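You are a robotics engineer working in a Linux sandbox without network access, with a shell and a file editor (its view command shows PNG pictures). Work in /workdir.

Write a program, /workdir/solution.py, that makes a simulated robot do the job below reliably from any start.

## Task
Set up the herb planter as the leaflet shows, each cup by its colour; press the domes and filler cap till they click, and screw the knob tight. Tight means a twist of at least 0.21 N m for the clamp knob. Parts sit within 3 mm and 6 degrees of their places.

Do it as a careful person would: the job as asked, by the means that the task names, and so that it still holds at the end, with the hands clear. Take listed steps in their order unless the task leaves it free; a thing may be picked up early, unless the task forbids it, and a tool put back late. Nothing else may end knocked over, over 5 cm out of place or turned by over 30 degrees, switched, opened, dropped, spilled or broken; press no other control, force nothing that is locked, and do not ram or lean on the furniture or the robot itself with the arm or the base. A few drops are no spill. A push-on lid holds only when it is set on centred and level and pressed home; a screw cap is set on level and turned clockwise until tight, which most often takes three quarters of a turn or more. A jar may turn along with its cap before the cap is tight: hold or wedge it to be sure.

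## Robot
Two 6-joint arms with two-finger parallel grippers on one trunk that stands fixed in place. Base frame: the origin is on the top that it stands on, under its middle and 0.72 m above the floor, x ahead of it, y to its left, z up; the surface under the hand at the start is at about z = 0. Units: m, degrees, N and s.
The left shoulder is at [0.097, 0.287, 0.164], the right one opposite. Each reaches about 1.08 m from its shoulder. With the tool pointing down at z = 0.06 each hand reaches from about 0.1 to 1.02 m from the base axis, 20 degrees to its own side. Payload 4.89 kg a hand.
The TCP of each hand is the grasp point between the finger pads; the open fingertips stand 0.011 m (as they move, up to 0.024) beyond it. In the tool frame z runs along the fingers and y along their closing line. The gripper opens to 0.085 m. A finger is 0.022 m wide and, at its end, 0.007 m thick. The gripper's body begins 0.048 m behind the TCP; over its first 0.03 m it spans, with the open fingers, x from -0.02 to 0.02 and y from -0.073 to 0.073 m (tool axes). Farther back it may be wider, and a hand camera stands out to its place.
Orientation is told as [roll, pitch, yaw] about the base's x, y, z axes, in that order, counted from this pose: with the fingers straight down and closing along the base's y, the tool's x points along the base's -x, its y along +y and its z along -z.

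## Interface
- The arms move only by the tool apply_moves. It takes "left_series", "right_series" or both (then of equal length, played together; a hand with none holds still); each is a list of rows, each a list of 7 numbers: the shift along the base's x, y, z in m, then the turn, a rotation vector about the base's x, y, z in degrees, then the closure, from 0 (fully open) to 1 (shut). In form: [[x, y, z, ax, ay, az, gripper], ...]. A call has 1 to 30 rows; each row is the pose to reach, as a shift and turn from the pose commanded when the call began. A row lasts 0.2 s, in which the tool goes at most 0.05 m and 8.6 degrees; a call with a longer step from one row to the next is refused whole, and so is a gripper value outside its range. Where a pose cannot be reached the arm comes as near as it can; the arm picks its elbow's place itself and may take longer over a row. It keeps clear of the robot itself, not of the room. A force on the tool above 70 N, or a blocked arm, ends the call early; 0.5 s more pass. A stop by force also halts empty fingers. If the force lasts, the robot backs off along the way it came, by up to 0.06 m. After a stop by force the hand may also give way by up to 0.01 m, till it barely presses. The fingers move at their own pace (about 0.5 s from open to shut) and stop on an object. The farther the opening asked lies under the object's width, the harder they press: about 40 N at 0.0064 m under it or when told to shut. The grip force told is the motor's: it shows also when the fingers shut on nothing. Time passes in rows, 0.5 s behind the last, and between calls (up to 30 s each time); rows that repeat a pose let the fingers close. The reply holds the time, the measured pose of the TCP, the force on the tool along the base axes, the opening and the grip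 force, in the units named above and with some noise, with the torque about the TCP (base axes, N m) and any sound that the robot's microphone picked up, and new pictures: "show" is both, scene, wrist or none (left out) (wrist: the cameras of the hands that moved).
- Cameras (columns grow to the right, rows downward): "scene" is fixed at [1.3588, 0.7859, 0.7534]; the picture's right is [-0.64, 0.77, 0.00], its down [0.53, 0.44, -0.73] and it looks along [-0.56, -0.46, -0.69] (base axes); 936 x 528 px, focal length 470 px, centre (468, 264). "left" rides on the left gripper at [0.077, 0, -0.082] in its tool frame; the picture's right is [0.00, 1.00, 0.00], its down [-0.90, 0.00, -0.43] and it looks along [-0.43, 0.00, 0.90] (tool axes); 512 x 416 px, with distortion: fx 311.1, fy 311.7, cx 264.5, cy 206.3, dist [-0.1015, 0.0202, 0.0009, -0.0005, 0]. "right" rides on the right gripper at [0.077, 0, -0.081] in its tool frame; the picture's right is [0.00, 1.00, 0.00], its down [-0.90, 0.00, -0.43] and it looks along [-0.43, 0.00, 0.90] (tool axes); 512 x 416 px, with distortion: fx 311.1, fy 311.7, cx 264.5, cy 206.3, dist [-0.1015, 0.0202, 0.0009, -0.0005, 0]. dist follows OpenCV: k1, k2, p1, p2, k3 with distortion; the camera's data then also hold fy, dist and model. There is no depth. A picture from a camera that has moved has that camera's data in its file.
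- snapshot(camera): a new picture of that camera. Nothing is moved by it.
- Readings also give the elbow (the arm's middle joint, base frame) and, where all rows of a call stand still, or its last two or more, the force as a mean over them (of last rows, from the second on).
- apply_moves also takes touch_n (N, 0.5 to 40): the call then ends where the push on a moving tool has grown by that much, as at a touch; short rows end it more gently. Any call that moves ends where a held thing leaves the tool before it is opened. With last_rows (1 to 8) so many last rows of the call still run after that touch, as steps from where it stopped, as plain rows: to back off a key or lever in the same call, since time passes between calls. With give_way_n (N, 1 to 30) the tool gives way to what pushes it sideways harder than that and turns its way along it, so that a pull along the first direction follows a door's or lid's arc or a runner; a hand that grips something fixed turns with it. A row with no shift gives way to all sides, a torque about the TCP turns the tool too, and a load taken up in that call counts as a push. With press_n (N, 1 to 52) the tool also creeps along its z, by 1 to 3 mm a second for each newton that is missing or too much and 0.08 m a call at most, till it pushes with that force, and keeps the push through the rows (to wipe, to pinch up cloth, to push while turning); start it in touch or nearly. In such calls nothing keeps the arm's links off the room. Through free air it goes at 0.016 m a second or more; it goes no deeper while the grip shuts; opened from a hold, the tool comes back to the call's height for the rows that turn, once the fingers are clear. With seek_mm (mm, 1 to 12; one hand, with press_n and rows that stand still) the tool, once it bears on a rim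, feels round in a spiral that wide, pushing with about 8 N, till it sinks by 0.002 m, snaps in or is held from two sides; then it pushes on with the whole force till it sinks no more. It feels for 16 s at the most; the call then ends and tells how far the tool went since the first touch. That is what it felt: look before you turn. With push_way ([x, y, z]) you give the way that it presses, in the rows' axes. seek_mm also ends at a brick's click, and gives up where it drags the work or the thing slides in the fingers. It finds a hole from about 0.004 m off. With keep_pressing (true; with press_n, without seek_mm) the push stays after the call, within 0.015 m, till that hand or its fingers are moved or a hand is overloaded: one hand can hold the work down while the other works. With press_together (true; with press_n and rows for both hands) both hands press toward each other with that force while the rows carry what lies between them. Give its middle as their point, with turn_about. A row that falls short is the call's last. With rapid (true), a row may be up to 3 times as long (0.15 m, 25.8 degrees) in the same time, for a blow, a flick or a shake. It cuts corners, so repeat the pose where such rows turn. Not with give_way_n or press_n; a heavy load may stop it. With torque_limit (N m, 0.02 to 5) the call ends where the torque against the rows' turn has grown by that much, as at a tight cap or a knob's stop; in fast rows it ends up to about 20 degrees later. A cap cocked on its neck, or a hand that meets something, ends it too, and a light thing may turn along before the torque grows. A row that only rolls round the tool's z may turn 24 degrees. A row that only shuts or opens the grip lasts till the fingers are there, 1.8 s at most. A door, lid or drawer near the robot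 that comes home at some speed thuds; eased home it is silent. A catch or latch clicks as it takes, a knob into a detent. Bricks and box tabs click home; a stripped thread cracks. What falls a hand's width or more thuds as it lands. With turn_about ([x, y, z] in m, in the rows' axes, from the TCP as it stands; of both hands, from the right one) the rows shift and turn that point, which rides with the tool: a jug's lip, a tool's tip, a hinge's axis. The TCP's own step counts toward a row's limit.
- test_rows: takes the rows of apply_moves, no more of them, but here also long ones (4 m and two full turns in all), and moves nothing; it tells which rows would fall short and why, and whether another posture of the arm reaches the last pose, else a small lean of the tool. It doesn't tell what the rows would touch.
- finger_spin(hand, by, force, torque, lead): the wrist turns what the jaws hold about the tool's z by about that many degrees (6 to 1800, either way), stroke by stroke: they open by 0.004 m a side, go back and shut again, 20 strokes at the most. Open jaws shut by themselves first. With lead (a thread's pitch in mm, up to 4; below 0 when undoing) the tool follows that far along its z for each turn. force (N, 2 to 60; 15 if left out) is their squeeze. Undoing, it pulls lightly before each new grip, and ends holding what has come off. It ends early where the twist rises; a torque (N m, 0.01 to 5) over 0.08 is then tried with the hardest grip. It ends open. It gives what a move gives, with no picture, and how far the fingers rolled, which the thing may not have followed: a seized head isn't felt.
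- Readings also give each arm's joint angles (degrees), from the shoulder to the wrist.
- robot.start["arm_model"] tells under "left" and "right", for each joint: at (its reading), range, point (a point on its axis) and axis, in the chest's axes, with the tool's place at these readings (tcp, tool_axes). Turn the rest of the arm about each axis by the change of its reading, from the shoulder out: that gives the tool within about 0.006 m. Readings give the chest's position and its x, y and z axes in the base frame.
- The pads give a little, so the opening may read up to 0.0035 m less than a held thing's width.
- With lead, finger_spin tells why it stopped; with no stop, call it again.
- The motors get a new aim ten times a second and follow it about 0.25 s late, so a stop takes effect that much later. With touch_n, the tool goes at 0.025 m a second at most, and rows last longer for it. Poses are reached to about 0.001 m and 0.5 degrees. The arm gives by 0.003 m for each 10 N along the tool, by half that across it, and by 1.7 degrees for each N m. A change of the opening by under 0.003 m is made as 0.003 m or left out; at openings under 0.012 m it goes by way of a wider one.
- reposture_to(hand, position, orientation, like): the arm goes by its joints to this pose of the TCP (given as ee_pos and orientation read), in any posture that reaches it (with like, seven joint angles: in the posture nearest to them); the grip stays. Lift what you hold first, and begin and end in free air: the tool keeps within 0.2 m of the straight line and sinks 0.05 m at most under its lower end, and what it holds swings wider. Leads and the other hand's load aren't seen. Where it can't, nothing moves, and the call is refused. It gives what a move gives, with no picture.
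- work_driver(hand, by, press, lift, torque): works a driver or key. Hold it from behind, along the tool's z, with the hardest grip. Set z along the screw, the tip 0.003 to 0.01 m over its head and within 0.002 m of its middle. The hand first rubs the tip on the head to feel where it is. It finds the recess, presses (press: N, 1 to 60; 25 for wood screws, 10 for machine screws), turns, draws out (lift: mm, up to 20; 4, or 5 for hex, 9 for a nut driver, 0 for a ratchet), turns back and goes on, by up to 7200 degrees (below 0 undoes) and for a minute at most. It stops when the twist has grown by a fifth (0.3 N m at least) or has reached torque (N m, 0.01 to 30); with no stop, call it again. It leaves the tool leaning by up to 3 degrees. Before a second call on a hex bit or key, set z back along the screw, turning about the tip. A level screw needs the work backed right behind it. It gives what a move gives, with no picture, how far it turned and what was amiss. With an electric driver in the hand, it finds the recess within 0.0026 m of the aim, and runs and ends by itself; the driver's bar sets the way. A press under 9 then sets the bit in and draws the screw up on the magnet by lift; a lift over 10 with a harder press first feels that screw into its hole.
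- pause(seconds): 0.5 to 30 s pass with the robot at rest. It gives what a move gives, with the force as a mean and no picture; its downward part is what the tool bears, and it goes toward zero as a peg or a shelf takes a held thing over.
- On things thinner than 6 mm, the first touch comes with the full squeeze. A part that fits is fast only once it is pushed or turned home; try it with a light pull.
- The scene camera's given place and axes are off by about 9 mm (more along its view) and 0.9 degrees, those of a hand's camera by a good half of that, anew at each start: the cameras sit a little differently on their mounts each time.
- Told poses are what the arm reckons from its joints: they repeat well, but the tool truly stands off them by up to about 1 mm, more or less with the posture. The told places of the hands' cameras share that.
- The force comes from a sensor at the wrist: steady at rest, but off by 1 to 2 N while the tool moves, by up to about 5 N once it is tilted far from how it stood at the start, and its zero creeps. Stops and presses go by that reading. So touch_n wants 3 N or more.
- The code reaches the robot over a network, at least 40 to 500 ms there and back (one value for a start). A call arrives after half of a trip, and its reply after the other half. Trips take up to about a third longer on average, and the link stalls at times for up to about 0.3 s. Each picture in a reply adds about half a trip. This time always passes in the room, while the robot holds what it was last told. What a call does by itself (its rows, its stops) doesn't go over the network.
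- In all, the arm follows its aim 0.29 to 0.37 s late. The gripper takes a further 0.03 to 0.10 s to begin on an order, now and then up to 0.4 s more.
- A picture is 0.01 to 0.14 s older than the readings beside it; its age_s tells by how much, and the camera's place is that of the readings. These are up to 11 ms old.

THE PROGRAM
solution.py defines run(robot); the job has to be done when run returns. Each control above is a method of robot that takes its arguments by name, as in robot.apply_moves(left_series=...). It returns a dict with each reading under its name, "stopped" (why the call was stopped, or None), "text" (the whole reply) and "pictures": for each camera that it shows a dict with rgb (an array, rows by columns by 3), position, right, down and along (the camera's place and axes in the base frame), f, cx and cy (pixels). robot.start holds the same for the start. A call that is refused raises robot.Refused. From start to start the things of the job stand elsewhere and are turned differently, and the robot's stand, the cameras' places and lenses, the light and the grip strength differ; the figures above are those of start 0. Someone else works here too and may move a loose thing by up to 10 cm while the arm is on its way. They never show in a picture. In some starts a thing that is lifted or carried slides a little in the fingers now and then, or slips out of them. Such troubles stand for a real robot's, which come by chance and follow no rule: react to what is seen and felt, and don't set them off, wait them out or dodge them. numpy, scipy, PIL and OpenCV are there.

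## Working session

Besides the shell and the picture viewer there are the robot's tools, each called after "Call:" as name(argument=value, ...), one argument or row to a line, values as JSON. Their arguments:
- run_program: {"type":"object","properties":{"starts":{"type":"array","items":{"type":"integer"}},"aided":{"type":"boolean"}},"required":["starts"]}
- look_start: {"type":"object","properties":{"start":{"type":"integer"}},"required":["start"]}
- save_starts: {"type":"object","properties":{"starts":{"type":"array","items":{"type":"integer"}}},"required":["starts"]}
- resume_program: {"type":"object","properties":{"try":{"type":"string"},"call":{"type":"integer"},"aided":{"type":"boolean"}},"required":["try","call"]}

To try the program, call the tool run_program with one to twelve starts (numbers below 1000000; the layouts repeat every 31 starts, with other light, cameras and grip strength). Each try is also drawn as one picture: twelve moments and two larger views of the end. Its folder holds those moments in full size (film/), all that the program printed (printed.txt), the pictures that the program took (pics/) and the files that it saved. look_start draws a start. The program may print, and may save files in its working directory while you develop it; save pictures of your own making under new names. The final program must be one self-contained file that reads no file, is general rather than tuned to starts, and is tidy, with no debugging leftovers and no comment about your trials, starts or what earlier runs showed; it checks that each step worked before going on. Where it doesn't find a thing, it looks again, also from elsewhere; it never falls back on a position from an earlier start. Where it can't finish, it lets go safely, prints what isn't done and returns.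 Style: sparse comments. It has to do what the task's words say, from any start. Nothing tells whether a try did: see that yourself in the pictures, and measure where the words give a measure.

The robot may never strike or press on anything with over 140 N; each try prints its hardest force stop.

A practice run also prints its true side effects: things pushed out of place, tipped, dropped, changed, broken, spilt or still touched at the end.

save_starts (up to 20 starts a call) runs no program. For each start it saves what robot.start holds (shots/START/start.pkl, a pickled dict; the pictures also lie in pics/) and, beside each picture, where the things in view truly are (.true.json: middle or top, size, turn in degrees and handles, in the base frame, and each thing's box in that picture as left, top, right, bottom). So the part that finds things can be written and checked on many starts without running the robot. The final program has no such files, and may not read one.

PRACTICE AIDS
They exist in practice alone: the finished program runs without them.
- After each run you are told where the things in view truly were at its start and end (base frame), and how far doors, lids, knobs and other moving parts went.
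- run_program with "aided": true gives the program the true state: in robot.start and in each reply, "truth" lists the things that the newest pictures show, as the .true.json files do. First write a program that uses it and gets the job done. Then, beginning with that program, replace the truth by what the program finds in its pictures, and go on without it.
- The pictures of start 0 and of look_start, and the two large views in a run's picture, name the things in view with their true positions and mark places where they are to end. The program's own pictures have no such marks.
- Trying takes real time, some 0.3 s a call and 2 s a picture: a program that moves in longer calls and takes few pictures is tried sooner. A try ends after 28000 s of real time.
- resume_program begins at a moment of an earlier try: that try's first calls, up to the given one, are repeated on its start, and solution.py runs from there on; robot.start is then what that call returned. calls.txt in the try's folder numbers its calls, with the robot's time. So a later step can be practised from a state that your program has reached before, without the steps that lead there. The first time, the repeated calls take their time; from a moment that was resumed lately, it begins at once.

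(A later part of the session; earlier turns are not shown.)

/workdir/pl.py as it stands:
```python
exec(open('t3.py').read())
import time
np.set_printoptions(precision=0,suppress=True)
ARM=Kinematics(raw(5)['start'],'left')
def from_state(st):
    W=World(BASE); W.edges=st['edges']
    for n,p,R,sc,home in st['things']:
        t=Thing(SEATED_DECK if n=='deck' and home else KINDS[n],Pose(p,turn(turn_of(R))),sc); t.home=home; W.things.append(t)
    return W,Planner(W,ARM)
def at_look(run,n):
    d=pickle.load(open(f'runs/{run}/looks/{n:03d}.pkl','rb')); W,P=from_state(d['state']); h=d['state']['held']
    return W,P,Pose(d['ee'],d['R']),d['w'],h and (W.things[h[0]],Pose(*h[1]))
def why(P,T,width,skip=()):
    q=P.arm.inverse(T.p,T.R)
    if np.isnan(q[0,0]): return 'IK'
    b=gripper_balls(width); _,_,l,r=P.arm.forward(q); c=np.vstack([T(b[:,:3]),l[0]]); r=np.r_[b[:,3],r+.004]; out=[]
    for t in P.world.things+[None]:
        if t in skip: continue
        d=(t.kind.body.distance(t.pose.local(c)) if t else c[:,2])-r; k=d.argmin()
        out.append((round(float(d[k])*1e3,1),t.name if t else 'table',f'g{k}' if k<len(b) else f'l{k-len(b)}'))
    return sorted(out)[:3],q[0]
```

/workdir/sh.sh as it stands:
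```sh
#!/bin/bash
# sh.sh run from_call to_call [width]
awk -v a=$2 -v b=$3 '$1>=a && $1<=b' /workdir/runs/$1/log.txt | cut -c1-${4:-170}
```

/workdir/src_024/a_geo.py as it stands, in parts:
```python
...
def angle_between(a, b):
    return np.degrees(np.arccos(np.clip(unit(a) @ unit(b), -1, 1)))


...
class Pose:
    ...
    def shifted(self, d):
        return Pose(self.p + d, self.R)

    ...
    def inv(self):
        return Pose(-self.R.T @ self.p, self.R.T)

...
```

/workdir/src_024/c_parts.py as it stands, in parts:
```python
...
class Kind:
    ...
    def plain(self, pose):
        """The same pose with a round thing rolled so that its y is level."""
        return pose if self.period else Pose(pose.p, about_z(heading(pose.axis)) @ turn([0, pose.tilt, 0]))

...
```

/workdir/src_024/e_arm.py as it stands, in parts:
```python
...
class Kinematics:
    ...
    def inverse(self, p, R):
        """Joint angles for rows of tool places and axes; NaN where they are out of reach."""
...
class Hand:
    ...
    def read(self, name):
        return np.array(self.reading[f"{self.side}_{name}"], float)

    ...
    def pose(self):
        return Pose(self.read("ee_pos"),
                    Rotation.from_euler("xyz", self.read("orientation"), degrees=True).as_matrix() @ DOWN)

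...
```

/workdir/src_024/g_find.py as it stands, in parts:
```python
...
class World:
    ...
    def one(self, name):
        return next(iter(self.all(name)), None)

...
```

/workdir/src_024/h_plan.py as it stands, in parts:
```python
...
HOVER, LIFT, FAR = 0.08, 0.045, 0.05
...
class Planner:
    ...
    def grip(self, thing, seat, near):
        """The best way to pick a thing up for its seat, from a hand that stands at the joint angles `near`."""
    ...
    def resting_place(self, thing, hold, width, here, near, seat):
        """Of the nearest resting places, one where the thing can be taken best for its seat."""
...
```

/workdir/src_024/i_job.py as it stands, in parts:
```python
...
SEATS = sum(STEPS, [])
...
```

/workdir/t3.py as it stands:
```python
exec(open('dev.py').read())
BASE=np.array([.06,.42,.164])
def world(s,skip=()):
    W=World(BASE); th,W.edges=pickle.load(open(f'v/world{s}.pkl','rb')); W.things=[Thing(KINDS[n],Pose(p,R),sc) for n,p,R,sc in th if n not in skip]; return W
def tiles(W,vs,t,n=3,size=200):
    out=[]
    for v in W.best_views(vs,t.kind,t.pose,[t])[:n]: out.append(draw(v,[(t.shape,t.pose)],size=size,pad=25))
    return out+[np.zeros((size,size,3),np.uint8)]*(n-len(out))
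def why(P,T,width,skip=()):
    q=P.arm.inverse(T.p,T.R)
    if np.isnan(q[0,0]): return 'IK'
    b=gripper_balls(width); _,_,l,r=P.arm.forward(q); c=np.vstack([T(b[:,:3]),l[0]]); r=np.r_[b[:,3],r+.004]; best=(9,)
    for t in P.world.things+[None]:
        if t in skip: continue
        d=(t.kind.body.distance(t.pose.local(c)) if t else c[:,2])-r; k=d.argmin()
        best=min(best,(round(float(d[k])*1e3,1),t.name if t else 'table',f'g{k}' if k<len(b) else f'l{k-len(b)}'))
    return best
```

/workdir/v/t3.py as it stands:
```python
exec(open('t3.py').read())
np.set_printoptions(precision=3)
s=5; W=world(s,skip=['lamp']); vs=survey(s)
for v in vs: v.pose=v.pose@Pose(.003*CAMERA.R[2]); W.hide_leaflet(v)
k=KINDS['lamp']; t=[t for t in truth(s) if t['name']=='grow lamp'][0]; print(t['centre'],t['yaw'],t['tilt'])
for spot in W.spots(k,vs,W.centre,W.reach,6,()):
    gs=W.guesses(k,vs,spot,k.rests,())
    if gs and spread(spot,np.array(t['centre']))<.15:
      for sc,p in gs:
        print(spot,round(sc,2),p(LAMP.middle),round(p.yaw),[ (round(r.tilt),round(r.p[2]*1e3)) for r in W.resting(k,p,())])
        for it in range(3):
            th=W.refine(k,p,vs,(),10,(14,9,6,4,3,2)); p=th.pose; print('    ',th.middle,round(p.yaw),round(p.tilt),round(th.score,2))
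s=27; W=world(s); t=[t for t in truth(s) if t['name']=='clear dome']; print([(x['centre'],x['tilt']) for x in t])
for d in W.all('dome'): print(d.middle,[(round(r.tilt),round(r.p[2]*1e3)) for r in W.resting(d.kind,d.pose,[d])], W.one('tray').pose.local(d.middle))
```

Call:
run_program(
  starts=[318,319,320,321,322,323,324,325,326,327,328,330],
)

```text
start 318: the program ran to its end; ended at 1133 s after 489 calls; force stops 0; side effects: none; picture: runs/024_start318/film.png
truly, at the start (base frame, m): planter tank middle [0.543, 0.352, 0.04], turned 44.0 degrees; water pump middle [0.706, 0.286, 0.029], turned -127.0 degrees; planter deck middle [0.301, 0.055, 0.023], turned 78.0 degrees; purple pod cup middle [0.881, 0.512, 0.036], turned 45.0 degrees; seed pellet middle [0.885, 0.606, 0.039], turned 147.0 degrees; yellow pod cup middle [0.8, 0.386, 0.036], turned 153.0 degrees; seed pellet middle [0.889, 0.412, 0.039], turned 45.0 degrees; orange pod cup middle [0.981, 0.719, 0.028], turned -174.0 degrees; seed pellet middle [0.935, 0.459, 0.039], turned 45.0 degrees; blue pod cup middle [0.835, 0.465, 0.036], turned 45.0 degrees; seed pellet middle [0.784, 0.727, 0.031], turned -77.0 degrees; level stick middle [0.765, 0.336, 0.007], turned 180.0 degrees; lamp post middle [0.524, 0.057, 0.108], turned 45.0 degrees; grow lamp middle [0.48, -0.052, 0.017], turned 45.0 degrees; clear dome middle [0.791, 0.257, 0.018], turned 172.0 degrees; clear dome middle [0.646, 0.117, 0.018], turned 150.0 degrees
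truly, at the end (base frame, m): planter tank middle [0.543, 0.352, 0.04], turned 44.0 degrees; planter deck middle [0.555, 0.339, 0.087], turned 44.0 degrees; purple pod cup middle [0.515, 0.255, 0.065], turned 29.0 degrees; seed pellet middle [0.641, 0.377, 0.072], turned 132.0 degrees; yellow pod cup middle [0.642, 0.377, 0.065], turned 152.0 degrees; seed pellet middle [0.596, 0.424, 0.072], turned 43.0 degrees; orange pod cup middle [0.597, 0.424, 0.065], turned -125.0 degrees; seed pellet middle [0.515, 0.255, 0.072], turned 21.0 degrees; blue pod cup middle [0.47, 0.302, 0.065], turned 14.0 degrees; seed pellet middle [0.47, 0.301, 0.072], turned -107.0 degrees; level stick middle [0.561, 0.284, 0.061], turned -136.0 degrees; lamp post middle [0.495, 0.401, 0.12], turned 134.0 degrees; grow lamp middle [0.528, 0.365, 0.198], turned 42.0 degrees; clear dome middle [0.515, 0.255, 0.104], turned 170.0 degrees; clear dome middle [0.597, 0.424, 0.104], turned 134.0 degrees; clear dome middle [0.47, 0.302, 0.104], turned -10.0 degrees
Done.

start 319: the program ran to its end; ended at 1185 s after 513 calls; force stops 0; side effects: none; picture: runs/024_start319/film.png
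truly, at the start (base frame, m): planter tank middle [0.549, 0.483, 0.04], turned 42.0 degrees; water pump middle [0.573, 0.283, 0.029], turned 146.0 degrees; planter deck middle [0.263, 0.182, 0.023], turned -109.0 degrees; purple pod cup middle [0.852, 0.63, 0.036], turned 45.0 degrees; seed pellet middle [0.69, 0.445, 0.031], turned -41.0 degrees; yellow pod cup middle [0.829, 0.444, 0.036], turned 152.0 degrees; seed pellet middle [0.859, 0.529, 0.039], turned 45.0 degrees; orange pod cup middle [0.919, 0.791, 0.028], turned 71.0 degrees; seed pellet middle [0.906, 0.576, 0.039], turned 45.0 degrees; blue pod cup middle [0.806, 0.583, 0.036], turned 45.0 degrees; seed pellet middle [0.837, 0.873, 0.031], turned -154.0 degrees; level stick middle [0.759, 0.468, 0.011], turned 2.0 degrees; lamp post middle [0.48, 0.227, 0.108], turned 52.0 degrees; grow lamp middle [0.45, 0.114, 0.017], turned 52.0 degrees; clear dome middle [0.687, 0.201, 0.018], turned 68.0 degrees; clear dome middle [0.88, 0.399, 0.026], turned 159.0 degrees
truly, at the end (base frame, m): planter tank middle [0.551, 0.482, 0.04], turned 41.0 degrees; planter deck middle [0.562, 0.469, 0.087], turned 42.0 degrees; purple pod cup middle [0.518, 0.387, 0.065], turned 42.0 degrees; seed pellet middle [0.475, 0.435, 0.072], turned -28.0 degrees; yellow pod cup middle [0.649, 0.503, 0.065], turned 163.0 degrees; seed pellet middle [0.607, 0.551, 0.072], turned 66.0 degrees; orange pod cup middle [0.607, 0.552, 0.065], turned 36.0 degrees; seed pellet middle [0.649, 0.503, 0.072], turned 43.0 degrees; blue pod cup middle [0.475, 0.435, 0.065], turned 42.0 degrees; seed pellet middle [0.518, 0.387, 0.072], turned 172.0 degrees; level stick middle [0.565, 0.414, 0.061], turned -120.0 degrees; lamp post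 middle [0.505, 0.533, 0.12], turned 41.0 degrees; grow lamp middle [0.537, 0.496, 0.198], turned 40.0 degrees; clear dome middle [0.475, 0.435, 0.104], turned 95.0 degrees; clear dome middle [0.649, 0.503, 0.104], turned 170.0 degrees; clear dome middle [0.607, 0.552, 0.104], turned 135.0 degrees
Done.

start 320: the program ran to its end; ended at 1514 s after 581 calls; force stops 0; side effects: none; picture: runs/024_start320/film.png
truly, at the start (base frame, m): planter tank middle [0.561, 0.347, 0.04], turned 45.0 degrees; water pump middle [0.832, 0.698, 0.029], turned -18.0 degrees; planter deck middle [0.369, 0.113, 0.023], turned 34.0 degrees; purple pod cup middle [0.888, 0.524, 0.036], turned 45.0 degrees; seed pellet middle [0.716, 0.139, 0.031], turned 98.0 degrees; yellow pod cup middle [0.696, 0.541, 0.019], turned -86.0 degrees; seed pellet middle [0.895, 0.423, 0.039], turned 45.0 degrees; orange pod cup middle [0.959, 0.588, 0.036], turned -30.0 degrees; seed pellet middle [0.941, 0.47, 0.039], turned 45.0 degrees; blue pod cup middle [0.841, 0.477, 0.036], turned 45.0 degrees; seed pellet middle [1.025, 0.492, 0.039], turned -163.0 degrees; level stick middle [0.77, 0.569, 0.012], turned 88.0 degrees; lamp post middle [0.5, 0.074, 0.108], turned 34.0 degrees; grow lamp middle [0.436, -0.024, 0.017], turned 34.0 degrees; clear dome middle [1.014, 0.417, 0.026], turned 2.0 degrees; clear dome middle [0.873, 0.226, 0.018], turned -130.0 degrees
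truly, at the end (base frame, m): planter tank middle [0.561, 0.347, 0.04], turned 45.0 degrees; planter deck middle [0.574, 0.335, 0.087], turned 45.0 degrees; purple pod cup middle [0.534, 0.249, 0.065], turned -30.0 degrees; seed pellet middle [0.49, 0.294, 0.072], turned 113.0 degrees; yellow pod cup middle [0.659, 0.375, 0.065], turned -86.0 degrees; seed pellet middle [0.615, 0.419, 0.072], turned 45.0 degrees; orange pod cup middle [0.614, 0.42, 0.065], turned -90.0 degrees; seed pellet middle [0.659, 0.374, 0.072], turned 29.0 degrees; blue pod cup middle [0.489, 0.295, 0.065], turned 16.0 degrees; seed pellet middle [0.534, 0.25, 0.072], turned -180.0 degrees; level stick middle [0.581, 0.28, 0.061], turned -137.0 degrees; lamp post middle [0.512, 0.395, 0.12], turned 45.0 degrees; grow lamp middle [0.546, 0.36, 0.198], turned 44.0 degrees; clear dome middle [0.659, 0.375, 0.104], turned 11.0 degrees; clear dome middle [0.614, 0.42, 0.104], turned -116.0 degrees; clear dome middle [0.534, 0.249, 0.104], turned 13.0 degrees
Done.

start 321: the program ran to its end; ended at 1396 s after 550 calls; force stops 0; side effects: none; picture: runs/024_start321/film.png
truly, at the start (base frame, m): planter tank middle [0.579, 0.364, 0.04], turned 40.0 degrees; water pump middle [0.965, 0.425, 0.037], turned -137.0 degrees; planter deck middle [0.352, 0.119, 0.023], turned 56.0 degrees; purple pod cup middle [0.888, 0.524, 0.036], turned 45.0 degrees; seed pellet middle [0.827, 0.614, 0.039], turned -96.0 degrees; yellow pod cup middle [0.651, 0.583, 0.028], turned 8.0 degrees; seed pellet middle [0.895, 0.423, 0.039], turned 45.0 degrees; orange pod cup middle [1.022, 0.585, 0.019], turned 143.0 degrees; seed pellet middle [0.941, 0.47, 0.039], turned 45.0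 degrees; blue pod cup middle [0.841, 0.477, 0.036], turned 45.0 degrees; seed pellet middle [1.119, 0.504, 0.031], turned -18.0 degrees; level stick middle [1.006, 0.627, 0.007], turned -19.0 degrees; lamp post middle [0.517, 0.118, 0.108], turned 52.0 degrees; grow lamp middle [0.486, 0.005, 0.017], turned 52.0 degrees; clear dome middle [0.973, 0.318, 0.022], turned -175.0 degrees; clear dome middle [0.821, 0.799, 0.018], turned -90.0 degrees
truly, at the end (base frame, m): planter tank middle [0.581, 0.366, 0.04], turned 40.0 degrees; planter deck middle [0.593, 0.353, 0.087], turned 40.0 degrees; purple pod cup middle [0.546, 0.272, 0.065], turned -35.0 degrees; seed pellet middle [0.506, 0.322, 0.072], turned -105.0 degrees; yellow pod cup middle [0.681, 0.385, 0.065], turned -42.0 degrees; seed pellet middle [0.641, 0.434, 0.072], turned 39.0 degrees; orange pod cup middle [0.641, 0.434, 0.065], turned 112.0 degrees; seed pellet middle [0.681, 0.385, 0.072], turned 41.0 degrees; blue pod cup middle [0.505, 0.322, 0.065], turned 8.0 degrees; seed pellet middle [0.546, 0.273, 0.072], turned -6.0 degrees; level stick middle [0.595, 0.298, 0.061], turned -21.0 degrees; lamp post middle [0.538, 0.419, 0.12], turned 40.0 degrees; grow lamp middle [0.568, 0.381, 0.198], turned 38.0 degrees; clear dome middle [0.546, 0.272, 0.104], turned -169.0 degrees; clear dome middle [0.681, 0.385, 0.104], turned -131.0 degrees; clear dome middle [0.505, 0.322, 0.104], turned 58.0 degrees
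Done.

start 322: the program ran to its end; ended at 1249 s after 531 calls; force stops 0; side effects: none; picture: runs/024_start322/film.png
truly, at the start (base frame, m): planter tank middle [0.524, 0.337, 0.04], turned -121.0 degrees; water pump middle [0.682, 0.447, 0.037], turned 56.0 degrees; planter deck middle [0.259, 0.14, 0.022], turned -57.0 degrees; purple pod cup middle [0.817, 0.524, 0.036], turned 45.0 degrees; seed pellet middle [0.988, 0.581, 0.031], turned -136.0 degrees; yellow pod cup middle [0.742, 0.313, 0.028], turned -53.0 degrees; seed pellet middle [0.824, 0.423, 0.039], turned 45.0 degrees; orange pod cup middle [0.863, 0.57, 0.036], turned 45.0 degrees; seed pellet middle [0.871, 0.47, 0.039], turned 45.0 degrees; blue pod cup middle [0.77, 0.477, 0.036], turned 45.0 degrees; seed pellet middle [0.944, 0.669, 0.031], turned -38.0 degrees; level stick middle [0.62, 0.545, 0.007], turned 103.0 degrees; lamp post middle [0.477, 0.082, 0.108], turned 44.0 degrees; grow lamp middle [0.39, -0.059, 0.017], turned -126.0 degrees; clear dome middle [0.689, 0.147, 0.018], turned -162.0 degrees; clear dome middle [0.813, 0.237, 0.018], turned 96.0 degrees
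truly, at the end (base frame, m): planter tank middle [0.524, 0.337, 0.04], turned -121.0 degrees; planter deck middle [0.51, 0.345, 0.087], turned -121.0 degrees; purple pod cup middle [0.527, 0.437, 0.065], turned 29.0 degrees; seed pellet middle [0.527, 0.437, 0.072], turned -135.0 degrees; seed pellet middle [0.582, 0.404, 0.072], turned 45.0 degrees; orange pod cup middle [0.491, 0.253, 0.065], turned 29.0 degrees; seed pellet middle [0.492, 0.253, 0.072], turned 26.0 degrees; blue pod cup middle [0.582, 0.404, 0.065], turned 28.0 degrees; level stick middle [0.49, 0.397, 0.061], turned -166.0 degrees; lamp post middle [0.583, 0.302, 0.12], turned 59.0 degrees; grow lamp middle [0.542, 0.328, 0.198], turned -122.0 degrees; clear dome middle [0.491, 0.253, 0.104], turned -148.0 degrees; clear dome middle [0.437, 0.287, 0.104], turned 95.0 degrees; clear dome middle [0.527, 0.437, 0.104], turned 147.0 degrees; clear dome middle [0.582, 0.404, 0.104], turned -24.0 degrees; filler cap middle [0.46, 0.336, 0.08], turned 155.0 degrees
Done.

start 323: the program ran to its end; ended at 1172 s after 488 calls; force stops 0; side effects: none; picture: runs/024_start323/film.png
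truly, at the start (base frame, m): planter tank middle [0.566, 0.345, 0.04], turned 37.0 degrees; water pump middle [0.598, 0.126, 0.029], turned -36.0 degrees; planter deck middle [0.339, 0.039, 0.023], turned 55.0 degrees; purple pod cup middle [0.888, 0.524, 0.036], turned 45.0 degrees; seed pellet middle [0.689, 0.183, 0.031], turned -68.0 degrees; yellow pod cup middle [0.667, 0.678, 0.028], turned 23.0 degrees; seed pellet middle [0.895, 0.423, 0.039], turned 45.0 degrees; orange pod cup middle [0.929, 0.607, 0.036], turned 41.0 degrees; seed pellet middle [0.941, 0.47, 0.039], turned 45.0 degrees; blue pod cup middle [0.841, 0.477, 0.036], turned 45.0 degrees; seed pellet middle [1.105, 0.472, 0.031], turned 116.0 degrees; level stick middle [0.723, 0.314, 0.007], turned 134.0 degrees; lamp post middle [0.497, 0.076, 0.108], turned 54.0 degrees; grow lamp middle [0.471, -0.038, 0.017], turned 54.0 degrees; clear dome middle [0.997, 0.656, 0.018], turned 30.0 degrees; clear dome middle [0.779, 0.261, 0.018], turned 29.0 degrees
truly, at the end (base frame, m): planter tank middle [0.568, 0.345, 0.04], turned 37.0 degrees; planter deck middle [0.579, 0.331, 0.087], turned 37.0 degrees; purple pod cup middle [0.527, 0.252, 0.065], turned -9.0 degrees; seed pellet middle [0.489, 0.304, 0.072], turned -48.0 degrees; yellow pod cup middle [0.669, 0.358, 0.065], turned -14.0 degrees; seed pellet middle [0.631, 0.41, 0.072], turned 49.0 degrees; orange pod cup middle [0.631, 0.409, 0.065], turned 32.0 degrees; seed pellet middle [0.669, 0.358, 0.072], turned 36.0 degrees; blue pod cup middle [0.49, 0.304, 0.065], turned 7.0 degrees; seed pellet middle [0.527, 0.252, 0.072], turned 137.0 degrees; level stick middle [0.578, 0.275, 0.061], turned -143.0 degrees; lamp post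 middle [0.527, 0.4, 0.12], turned 37.0 degrees; grow lamp middle [0.556, 0.361, 0.198], turned 36.0 degrees; clear dome middle [0.527, 0.252, 0.104], turned 0.0 degrees; clear dome middle [0.49, 0.304, 0.104], turned 35.0 degrees; clear dome middle [0.669, 0.358, 0.104], turned 39.0 degrees
Done.

start 324: the program ran to its end; ended at 1253 s after 539 calls; force stops 0; side effects: none; picture: runs/024_start324/film.png
truly, at the start (base frame, m): planter tank middle [0.492, 0.42, 0.04], turned 45.0 degrees; water pump middle [0.514, 0.233, 0.029], turned 34.0 degrees; planter deck middle [0.242, 0.155, 0.023], turned -167.0 degrees; purple pod cup middle [0.817, 0.595, 0.036], turned 45.0 degrees; seed pellet middle [0.721, 0.366, 0.031], turned 32.0 degrees; yellow pod cup middle [0.673, 0.438, 0.018], turned -54.0 degrees; seed pellet middle [0.824, 0.494, 0.039], turned 45.0 degrees; orange pod cup middle [0.639, 0.778, 0.028], turned 148.0 degrees; seed pellet middle [0.871, 0.541, 0.039], turned 45.0 degrees; blue pod cup middle [0.77, 0.548, 0.036], turned 45.0 degrees; seed pellet middle [0.992, 0.507, 0.039], turned -23.0 degrees; level stick middle [0.679, 0.337, 0.007], turned 140.0 degrees; lamp post middle [0.453, 0.149, 0.108], turned 47.0 degrees; grow lamp middle [0.412, 0.039, 0.017], turned 47.0 degrees; clear dome middle [0.668, 0.713, 0.018], turned 145.0 degrees; clear dome middle [1.004, 0.603, 0.018], turned 9.0 degrees
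truly, at the end (base frame, m): planter tank middle [0.497, 0.418, 0.04], turned 45.0 degrees; planter deck middle [0.51, 0.407, 0.087], turned 45.0 degrees; purple pod cup middle [0.469, 0.322, 0.065], turned 29.0 degrees; seed pellet middle [0.426, 0.367, 0.072], turned 34.0 degrees; yellow pod cup middle [0.595, 0.446, 0.065], turned -57.0 degrees; seed pellet middle [0.55, 0.491, 0.072], turned 45.0 degrees; orange pod cup middle [0.549, 0.492, 0.065], turned 57.0 degrees; seed pellet middle [0.596, 0.447, 0.072], turned 49.0 degrees; blue pod cup middle [0.425, 0.367, 0.065], turned 11.0 degrees; seed pellet middle [0.469, 0.323, 0.072], turned -29.0 degrees; level stick middle [0.517, 0.351, 0.061], turned -160.0 degrees; lamp post middle [0.449, 0.467, 0.12], turned 45.0 degrees; grow lamp middle [0.484, 0.433, 0.198], turned 44.0 degrees; clear dome middle [0.425, 0.367, 0.104], turned 116.0 degrees; clear dome middle [0.469, 0.322, 0.104], turned 53.0 degrees; clear dome middle [0.595, 0.446, 0.104], turned 74.0 degrees
Done.

start 325: the program ran to its end; ended at 1117 s after 493 calls; force stops 0; side effects: none; picture: runs/024_start325/film.png
truly, at the start (base frame, m): planter tank middle [0.492, 0.33, 0.04], turned 45.0 degrees; water pump middle [0.583, 0.545, 0.029], turned 96.0 degrees; planter deck middle [0.272, 0.088, 0.023], turned -125.0 degrees; purple pod cup middle [0.817, 0.524, 0.036], turned 45.0 degrees; seed pellet middle [0.946, 0.614, 0.031], turned -158.0 degrees; yellow pod cup middle [0.723, 0.43, 0.036], turned 45.0 degrees; seed pellet middle [0.824, 0.423, 0.039], turned 45.0 degrees; orange pod cup middle [0.804, 0.714, 0.028], turned 124.0 degrees; seed pellet middle [0.871, 0.47, 0.039], turned 45.0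 degrees; blue pod cup middle [0.77, 0.477, 0.036], turned 45.0 degrees; seed pellet middle [0.644, 0.282, 0.031], turned -158.0 degrees; level stick middle [0.83, 0.625, 0.015], turned 128.0 degrees; lamp post middle [0.423, 0.08, 0.108], turned 53.0 degrees; grow lamp middle [0.394, -0.033, 0.017], turned 53.0 degrees; clear dome middle [0.577, 0.201, 0.018], turned -143.0 degrees; clear dome middle [0.691, 0.174, 0.018], turned 79.0 degrees
truly, at the end (base frame, m): planter tank middle [0.492, 0.33, 0.04], turned 45.0 degrees; planter deck middle [0.503, 0.318, 0.087], turned 45.0 degrees; purple pod cup middle [0.464, 0.233, 0.065], turned -28.0 degrees; seed pellet middle [0.464, 0.233, 0.072], turned 160.0 degrees; yellow pod cup middle [0.588, 0.357, 0.065], turned -18.0 degrees; seed pellet middle [0.543, 0.403, 0.072], turned 55.0 degrees; orange pod cup middle [0.543, 0.403, 0.065], turned 111.0 degrees; seed pellet middle [0.588, 0.356, 0.072], turned 41.0 degrees; blue pod cup middle [0.419, 0.278, 0.065], turned 15.0 degrees; seed pellet middle [0.418, 0.278, 0.072], turned -158.0 degrees; level stick middle [0.511, 0.262, 0.061], turned -42.0 degrees; lamp post middle [0.443, 0.378, 0.12], turned 135.0 degrees; grow lamp middle [0.477, 0.343, 0.198], turned 44.0 degrees; clear dome middle [0.419, 0.278, 0.104], turned -98.0 degrees; clear dome middle [0.464, 0.233, 0.104], turned 141.0 degrees; clear dome middle [0.588, 0.357, 0.104], turned 15.0 degrees
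Done.

start 326: the program ran to its end; ended at 1137 s after 518 calls; force stops 0; side effects: none; picture: runs/024_start326/film.png
truly, at the start (base frame, m): planter tank middle [0.576, 0.416, 0.04], turned 46.0 degrees; water pump middle [0.749, 0.644, 0.033], turned 114.0 degrees; planter deck middle [0.381, 0.189, 0.023], turned 34.0 degrees; purple pod cup middle [0.888, 0.594, 0.036], turned 45.0 degrees; seed pellet middle [0.853, 0.287, 0.031], turned -44.0 degrees; yellow pod cup middle [0.697, 0.739, 0.028], turned -162.0 degrees; seed pellet middle [0.895, 0.494, 0.039], turned 45.0 degrees; orange pod cup middle [0.778, 0.846, 0.028], turned 13.0 degrees; seed pellet middle [0.941, 0.541, 0.039], turned 45.0 degrees; blue pod cup middle [0.841, 0.548, 0.036], turned 45.0 degrees; seed pellet middle [0.72, 0.53, 0.039], turned 170.0 degrees; level stick middle [0.667, 0.563, 0.007], turned -122.0 degrees; lamp post middle [0.512, 0.15, 0.108], turned 34.0 degrees; grow lamp middle [0.448, 0.052, 0.017], turned 34.0 degrees; clear dome middle [0.786, 0.465, 0.026], turned 78.0 degrees; clear dome middle [0.67, 0.293, 0.018], turned 131.0 degrees
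truly, at the end (base frame, m): planter tank middle [0.576, 0.416, 0.04], turned 46.0 degrees; planter deck middle [0.59, 0.404, 0.087], turned 46.0 degrees; purple pod cup middle [0.553, 0.318, 0.065], turned -15.0 degrees; seed pellet middle [0.628, 0.489, 0.072], turned -24.0 degrees; yellow pod cup middle [0.673, 0.446, 0.065], turned -133.0 degrees; seed pellet middle [0.674, 0.447, 0.072], turned 47.0 degrees; orange pod cup middle [0.628, 0.49, 0.065], turned 0.0 degrees; seed pellet middle [0.554, 0.319, 0.072], turned 42.0 degrees; blue pod cup middle [0.507, 0.362, 0.065], turned 31.0 degrees; seed pellet middle [0.506, 0.363, 0.072], turned 150.0 degrees; level stick middle [0.598, 0.348, 0.061], turned -83.0 degrees; lamp post middle [0.526, 0.462, 0.12], turned 46.0 degrees; grow lamp middle [0.56, 0.427, 0.198], turned 45.0 degrees; clear dome middle [0.628, 0.49, 0.104], turned 80.0 degrees; clear dome middle [0.507, 0.362, 0.104], turned 148.0 degrees; clear dome middle [0.553, 0.318, 0.104], turned -19.0 degrees
Done.

start 327: the program ran to its end; ended at 1415 s after 571 calls; force stops 0; side effects: none; picture: runs/024_start327/film.png
truly, at the start (base frame, m): planter tank middle [0.545, 0.304, 0.04], turned 45.0 degrees; water pump middle [0.677, 0.211, 0.029], turned -105.0 degrees; planter deck middle [0.259, 0.077, 0.023], turned 164.0 degrees; purple pod cup middle [0.852, 0.488, 0.036], turned 45.0 degrees; seed pellet middle [1.029, 0.561, 0.031], turned 129.0 degrees; yellow pod cup middle [0.685, 0.392, 0.029], turned -80.0 degrees; seed pellet middle [0.859, 0.388, 0.039], turned 45.0 degrees; orange pod cup middle [0.958, 0.572, 0.019], turned -16.0 degrees; seed pellet middle [0.906, 0.435, 0.039], turned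 45.0 degrees; blue pod cup middle [0.805, 0.442, 0.036], turned 45.0 degrees; seed pellet middle [0.732, 0.715, 0.031], turned 75.0 degrees; level stick middle [0.734, 0.45, 0.015], turned 148.0 degrees; lamp post middle [0.473, 0.057, 0.108], turned 50.0 degrees; grow lamp middle [0.438, -0.055, 0.017], turned 50.0 degrees; clear dome middle [0.664, 0.117, 0.018], turned 73.0 degrees; clear dome middle [0.938, 0.358, 0.026], turned 42.0 degrees
truly, at the end (base frame, m): planter tank middle [0.545, 0.304, 0.04], turned 45.0 degrees; planter deck middle [0.557, 0.291, 0.087], turned 45.0 degrees; purple pod cup middle [0.517, 0.206, 0.065], turned -31.0 degrees; seed pellet middle [0.518, 0.205, 0.072], turned 95.0 degrees; yellow pod cup middle [0.642, 0.332, 0.065], turned -60.0 degrees; seed pellet middle [0.596, 0.376, 0.072], turned 45.0 degrees; orange pod cup middle [0.597, 0.376, 0.065], turned 49.0 degrees; seed pellet middle [0.642, 0.331, 0.072], turned 32.0 degrees; blue pod cup middle [0.472, 0.252, 0.065], turned 16.0 degrees; seed pellet middle [0.471, 0.252, 0.072], turned 30.0 degrees; level stick middle [0.564, 0.236, 0.061], turned -60.0 degrees; lamp post middle [0.496, 0.352, 0.12], turned 135.0 degrees; grow lamp middle [0.53, 0.317, 0.198], turned 43.0 degrees; clear dome middle [0.472, 0.252, 0.104], turned 88.0 degrees; clear dome middle [0.642, 0.332, 0.104], turned 46.0 degrees; clear dome middle [0.597, 0.376, 0.104], turned 97.0 degrees
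Done.

start 328: the program ran to its end; ended at 1317 s after 558 calls; force stops 0; side effects: none; picture: runs/024_start328/film.png
truly, at the start (base frame, m): planter tank middle [0.562, 0.352, 0.04], turned 47.0 degrees; water pump middle [1.041, 0.667, 0.029], turned -143.0 degrees; planter deck middle [0.399, 0.101, 0.023], turned -120.0 degrees; purple pod cup middle [0.888, 0.524, 0.036], turned 45.0 degrees; seed pellet middle [0.834, 0.282, 0.031], turned 134.0 degrees; yellow pod cup middle [0.723, 0.471, 0.036], turned -160.0 degrees; seed pellet middle [0.895, 0.423, 0.039], turned 45.0 degrees; orange pod cup middle [0.819, 0.665, 0.018], turned -135.0 degrees; seed pellet middle [0.941, 0.47, 0.039], turned 45.0 degrees; blue pod cup middle [0.841, 0.477, 0.036], turned 45.0 degrees; seed pellet middle [0.886, 0.783, 0.031], turned 147.0 degrees; level stick middle [0.745, 0.273, 0.007], turned -35.0 degrees; lamp post middle [0.552, 0.075, 0.108], turned 45.0 degrees; grow lamp middle [0.508, -0.034, 0.017], turned 45.0 degrees; clear dome middle [0.694, 0.112, 0.018], turned -28.0 degrees; clear dome middle [0.767, 0.356, 0.018], turned -173.0 degrees
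truly, at the end (base frame, m): planter tank middle [0.562, 0.353, 0.04], turned 47.0 degrees; planter deck middle [0.574, 0.342, 0.087], turned 47.0 degrees; purple pod cup middle [0.538, 0.256, 0.065], turned 17.0 degrees; seed pellet middle [0.492, 0.299, 0.072], turned 137.0 degrees; yellow pod cup middle [0.657, 0.385, 0.065], turned 172.0 degrees; seed pellet middle [0.611, 0.428, 0.072], turned 48.0 degrees; orange pod cup middle [0.611, 0.428, 0.065], turned -173.0 degrees; seed pellet middle [0.658, 0.385, 0.072], turned 33.0 degrees; blue pod cup middle [0.491, 0.299, 0.065], turned 17.0 degrees; seed pellet middle [0.537, 0.255, 0.072], turned 108.0 degrees; level stick middle [0.583, 0.286, 0.061], turned -118.0 degrees; lamp post middle [0.512, 0.4, 0.12], turned 47.0 degrees; grow lamp middle [0.547, 0.367, 0.198], turned 46.0 degrees; clear dome middle [0.491, 0.299, 0.104], turned -26.0 degrees; clear dome middle [0.611, 0.428, 0.104], turned 174.0 degrees; clear dome middle [0.538, 0.256, 0.104], turned 166.0 degrees
Done.

start 330: the program ran to its end; ended at 311 s after 108 calls; force stops 0; side effects: none; picture: runs/024_start330/film.png
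truly, at the start (base frame, m): planter tank middle [0.587, 0.359, 0.04], turned 42.0 degrees; water pump middle [0.775, 0.59, 0.034], turned -68.0 degrees; planter deck middle [0.335, 0.096, 0.023], turned 56.0 degrees; purple pod cup middle [0.888, 0.524, 0.036], turned 45.0 degrees; seed pellet middle [0.669, 0.241, 0.031], turned -48.0 degrees; yellow pod cup middle [0.808, 0.318, 0.028], turned 45.0 degrees; seed pellet middle [0.895, 0.423, 0.039], turned 45.0 degrees; orange pod cup middle [0.97, 0.566, 0.036], turned 44.0 degrees; seed pellet middle [0.941, 0.47, 0.039], turned 45.0 degrees; blue pod cup middle [0.841, 0.477, 0.036], turned 45.0 degrees; seed pellet middle [1.109, 0.542, 0.031], turned -42.0 degrees; level stick middle [0.809, 0.626, 0.007], turned -27.0 degrees; lamp post middle [0.471, 0.11, 0.108], turned 56.0 degrees; grow lamp middle [0.449, -0.005, 0.017], turned 56.0 degrees; clear dome middle [0.809, 0.2, 0.018], turned 150.0 degrees; clear dome middle [0.671, 0.171, 0.018], turned -135.0 degrees
truly, at the end (base frame, m): planter tank middle [0.587, 0.359, 0.04], turned 42.0 degrees; water pump middle [0.711, 0.631, 0.016], turned -150.0 degrees; planter deck middle [0.335, 0.096, 0.023], turned 56.0 degrees; purple pod cup middle [0.888, 0.524, 0.036], turned 45.0 degrees; seed pellet middle [0.669, 0.241, 0.031], turned -48.0 degrees; yellow pod cup middle [0.808, 0.318, 0.028], turned 45.0 degrees; seed pellet middle [0.895, 0.423, 0.039], turned 45.0 degrees; orange pod cup middle [0.97, 0.566, 0.036], turned 44.0 degrees; seed pellet middle [0.941, 0.47, 0.039], turned 45.0 degrees; blue pod cup middle [0.841, 0.477, 0.036], turned 45.0 degrees; seed pellet middle [1.109, 0.542, 0.031], turned -42.0 degrees; level stick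 middle [0.811, 0.621, 0.007], turned -28.0 degrees; lamp post middle [0.471, 0.11, 0.108], turned 56.0 degrees; grow lamp middle [0.449, -0.005, 0.017], turned 56.0 degrees; clear dome middle [0.809, 0.2, 0.018], turned 150.0 degrees; clear dome middle [0.671, 0.171, 0.018], turned -135.0 degrees
Not done: pump, deck, blue, orange, yellow, purple, pellet, pellet, pellet, pellet, dome, dome, dome, dome, stick, cap, post, lamp, knob
```

```bash
cd /workdir; cut -c1-170 runs/024_start330/log.txt | head -60; grep -H -E "MISHAP|HARD" runs/024_start3[12]*/log.txt | cut -c10-190; grep -h "twist {" runs/024*/log.txt | cut -c1-100
```

```text
30 51s mount [-0.   5.2 -4.3] [] 23
30 51s ==== STEP 0 pump cpu 34
32 85s sight pump [-0.5  0.9  0.3] tilt 12 score 0.59
34 89s sight pump [0.1 0.1 0.2] tilt 13 score 0.62
37 98s grip pump tilt 5 direct False w 32.1/32.0 [-0.5  0.6  0. ] [-0.2  0.1 -0.3] 41.6
38 100s resting [112, 121, 118, 121, 124, 127, 130, 133, 44]
39 104s stopped stopped in row 8 (left hand): the held thing left the tool; the commanded pose is now the measured one
39 104s MISHAP advance Slip the pump slipped out 
47 116s look_for pump [(array([0.8, 0.7, 0. ]), np.float64(0.69436273342209))]
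49 125s sight pump [ 0.4  0.1 -0. ] tilt 90 score 0.67
49 125s MISHAP advance NoWay  
50 128s make_way stick
52 135s sight stick [ 2.2 -4.4  0.1] tilt 85 score 0.77
52 135s MISHAP make_way NoWay  
54 144s sight pump [0.3 0.1 0. ] tilt 90 score 0.58
56 148s sight pump [-0.1 -0.  -0. ] tilt 90 score 0.65
60 158s grip pump tilt 15 direct False w 44.0/44.0 [-0.1  0.2  0.8] [-0.3  1.3  3.4] 41.7
61 160s resting [145]
63 163s hold pump [-0.1  0.2  0.5] 0.3 0.76 [-0.3  0.3  0.9] 0.4 0.78
65 168s stopped touch
65 168s aside pump [695.6 655.2  15.9] tilt 90 tool 15 [ 0.6  0.5 -0.2]
69 174s sight pump [-0.1 -0.5  0.4] tilt 90 score 0.71
71 178s sight pump [ 0.3  0.2 -0.1] tilt 90 score 0.72
74 186s grip pump tilt 30 direct False w 44.0/44.0 [-0.6  0.3 -0. ] [-0.7  1.1  1.2] 41.3
75 187s resting [116, 119, 120, 125, 133, 125, 33]
75 187s via 0 False
75 187s via -15 False
75 187s via -35 False
75 187s via 10 False
75 187s MISHAP advance NoWay  
76 191s resting [116, 119, 120, 125, 133, 125, 33]
76 191s via 0 False
76 191s via -15 False
76 191s via -35 False
76 191s via 10 False
76 191s MISHAP advance NoWay  
77 194s resting [116, 119, 120, 125, 133, 125, 33]
77 194s via 0 False
77 194s via -15 False
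77 194s via -35 False
77 194s via 10 False
77 194s MISHAP advance NoWay  
78 198s resting [116, 119, 120, 125, 133, 125, 33]
78 198s via 0 False
78 198s via -15 False
78 198s via -35 False
78 198s via 10 False
78 198s MISHAP advance NoWay  
79 201s resting [116, 119, 120, 125, 133, 125, 33]
79 201s via 0 False
79 201s via -15 False
79 201s via -35 False
79 201s via 10 False
79 201s MISHAP advance NoWay  
80 204s resting [116, 119, 120, 125, 133, 125, 33]
80 204s via 0 False
80 204s via -15 False
80 204s via -35 False
80 204s via 10 False
80 204s MISHAP advance NoWay  
start318/log.txt:112 240s MISHAP advance Mishap the orange isn't gripped well 
start319/log.txt:323 640s MISHAP advance Slip the dome slipped out 
start320/log.txt:39 113s MISHAP advance Slip the pump slipped out 
start320/log.txt:470 1103s MISHAP advance Slip the cap slipped out 
start321/log.txt:346 776s MISHAP advance Slip the dome slipped out 
start322/log.txt:445 927s MISHAP advance Mishap the knob isn't gripped well 
start324/log.txt:78 182s MISHAP advance Astray the planter isn't where it was 
start324/log.txt:354 724s MISHAP advance Mishap the dome isn't gripped well 
start327/log.txt:122 281s MISHAP advance Astray the planter isn't where it was 
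start327/log.txt:129 297s MISHAP advance Astray the planter isn't where it was 
start328/log.txt:140 328s MISHAP advance Astray the planter isn't where it was 
486 1128s twist {} [ 0. 10. 20. 24. 27.] [-2.   2.   0.3] 
510 1179s twist {} [ 0. 14. 22. 24. 29.] [-1.4  0.8  0.2] 
578 1508s twist {} [ 0.  1. 13. 28.] [-1.1  0.4  0.4] 
547 1389s twist {} [ 0.  7. 24. 32.] [-1.7  0.3  0.4] 
528 1243s twist {} [ 0.  5. 22. 29.] [ 1.1 -1.3 -0.4] 
485 1166s twist {} [ 0. 14. 16. 21. 28.] [-0.3  0.8  0.2] 
536 1247s twist {} [ 0.  9. 17. 23. 23. 24. 29.] [-2.4  0.   0.1] 
490 1112s twist {} [ 0.  9. 20. 23. 26. 27.] [-1.9  0.6 -0.7] 
515 1131s twist {} [ 0. 13. 24. 27.] [0.6 1.5 0.5] 
568 1410s twist {} [ 0. 10. 11. 14. 18. 20. 22. 23. 28.] [-0.9  1.5  0.5] 
555 1311s twist {} [ 0.  5. 17. 22. 25. 27.] [-1.8 -0.2  0.1] 
```

```bash
cd /workdir && ./sh.sh 024_start330 81 120 150 | grep -v via | cut -c1-120 | head -30; cat > v/a1.py <<'E'
exec(open('pl.py').read())
W,P,T,w,held=at_look('024_start330',71)
q=P.arm.inverse(T.p,T.R)[0]; t=W.one('pump'); seat=SEATS[0]
L=W.one('leaflet'); print(L.pose.p*1e3,L.pose.yaw)
gr=P.grip(t,seat,q); here=gr.tool.shifted(LIFT*Z); q=ARM.inverse(here.p,here.R)[0]; hold=gr.tool.inv@t.kind.plain(t.pose)
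tool=P.resting_place(t,hold,gr.width,here,q,seat)
print(here.p*1e3,why(P,here,gr.width,[t])); print(tool.p*1e3,angle_between(tool.axis,-Z))
for dz in np.arange(0,.35,.04): print(round(dz,2),why(P,tool.shifted(dz*Z),gr.width,[t]))
E
python v/a1.py
```

```text
81 208s resting [116, 119, 120, 125, 133, 125, 33]
81 208s MISHAP set_aside NoWay  
81 208s resting [116, 119, 120, 125, 133, 125, 33]
81 208s MISHAP set_aside NoWay  
81 208s resting [116, 119, 120, 125, 133, 125, 33]
81 208s MISHAP set_aside NoWay  
84 230s stopped touch
86 233s ==== STEP 0 pump cpu 76
88 236s sight pump [-0.3 -0.2 -0.1] tilt 90 score 0.71
90 239s sight pump [ 0.   0.1 -0.1] tilt 90 score 0.73
93 247s grip pump tilt 30 direct False w 44.0/44.0 [-0.2 -0.1  0.3] [-1.5  0.8  1.3] 41.8
94 249s resting [116, 119, 120, 125, 133, 125, 33]
94 249s MISHAP advance NoWay  
95 252s resting [116, 119, 120, 125, 133, 125, 33]
95 252s MISHAP advance NoWay  
96 255s resting [116, 119, 120, 125, 133, 125, 33]
96 255s MISHAP advance NoWay  
97 259s resting [116, 119, 120, 125, 133, 125, 33]
97 259s MISHAP advance NoWay  
98 262s resting [116, 119, 120, 125, 133, 125, 33]
98 262s MISHAP advance NoWay  
99 266s resting [116, 119, 120, 125, 133, 125, 33]
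99 266s MISHAP advance NoWay  
100 269s resting [116, 119, 120, 125, 133, 125, 33]
100 269s MISHAP advance NoWay  
101 272s resting [116, 119, 120, 125, 133, 125, 33]
101 272s MISHAP advance NoWay  
102 276s resting [116, 119, 120, 125, 133, 125, 33]
102 276s MISHAP advance NoWay  
102 276s resting [116, 119, 120, 125, 133, 125, 33]
[482. 483.   0.] 37.45693446825855
resting [116, 119, 120, 125, 133, 125, 33]
[713. 626.  77.] ([(38.0, 'blue', 'g1'), (47.8, 'leaflet', 'g57'), (53.0, 'table', 'g21')], array([-19.,  39.,  81., 114., 119., 103.]))
[771. 713.  33.] 60.00000000006615
0.0 ([(-3.4, 'leaflet', 'l7'), (13.0, 'table', 'g18'), (59.1, 'stick', 'g59')], array([-49.,  50.,  94., 163.,  32., 112.]))
0.04 ([(5.8, 'leaflet', 'l7'), (53.0, 'table', 'g18'), (77.7, 'stick', 'g57')], array([-49.,  45.,  95., 159.,  32., 112.]))
0.08 ([(1.0, 'leaflet', 'l39'), (93.0, 'table', 'g18'), (103.6, 'dome', 'g56')], array([-49.,  41.,  94., 155.,  32., 112.]))
0.12 ([(-18.9, 'leaflet', 'l39'), (102.8, 'table', 'l0'), (132.4, 'dome', 'g56')], array([-49.,  38.,  94., 150.,  32., 112.]))
0.16 ([(-31.0, 'leaflet', 'l38'), (102.8, 'table', 'l0'), (159.4, 'purple', 'g59')], array([-49.,  34.,  92., 145.,  32., 112.]))
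0.2 ([(-6.3, 'leaflet', 'l38'), (102.8, 'table', 'l0'), (165.6, 'purple', 'g41')], array([-49.,  31.,  90., 141.,  32., 112.]))
0.24 ([(33.7, 'leaflet', 'l38'), (102.8, 'table', 'l0'), (177.0, 'stand', 'l0')], array([-49.,  29.,  88., 135.,  32., 112.]))
0.28 ([(47.7, 'leaflet', 'l8'), (102.8, 'table', 'l0'), (177.0, 'stand', 'l0')], array([-49.,  26.,  85., 130.,  32., 112.]))
0.32 ([(52.6, 'leaflet', 'l8'), (102.8, 'table', 'l0'), (177.0, 'stand', 'l0')], array([-49.,  25.,  81., 125.,  32., 112.]))
```

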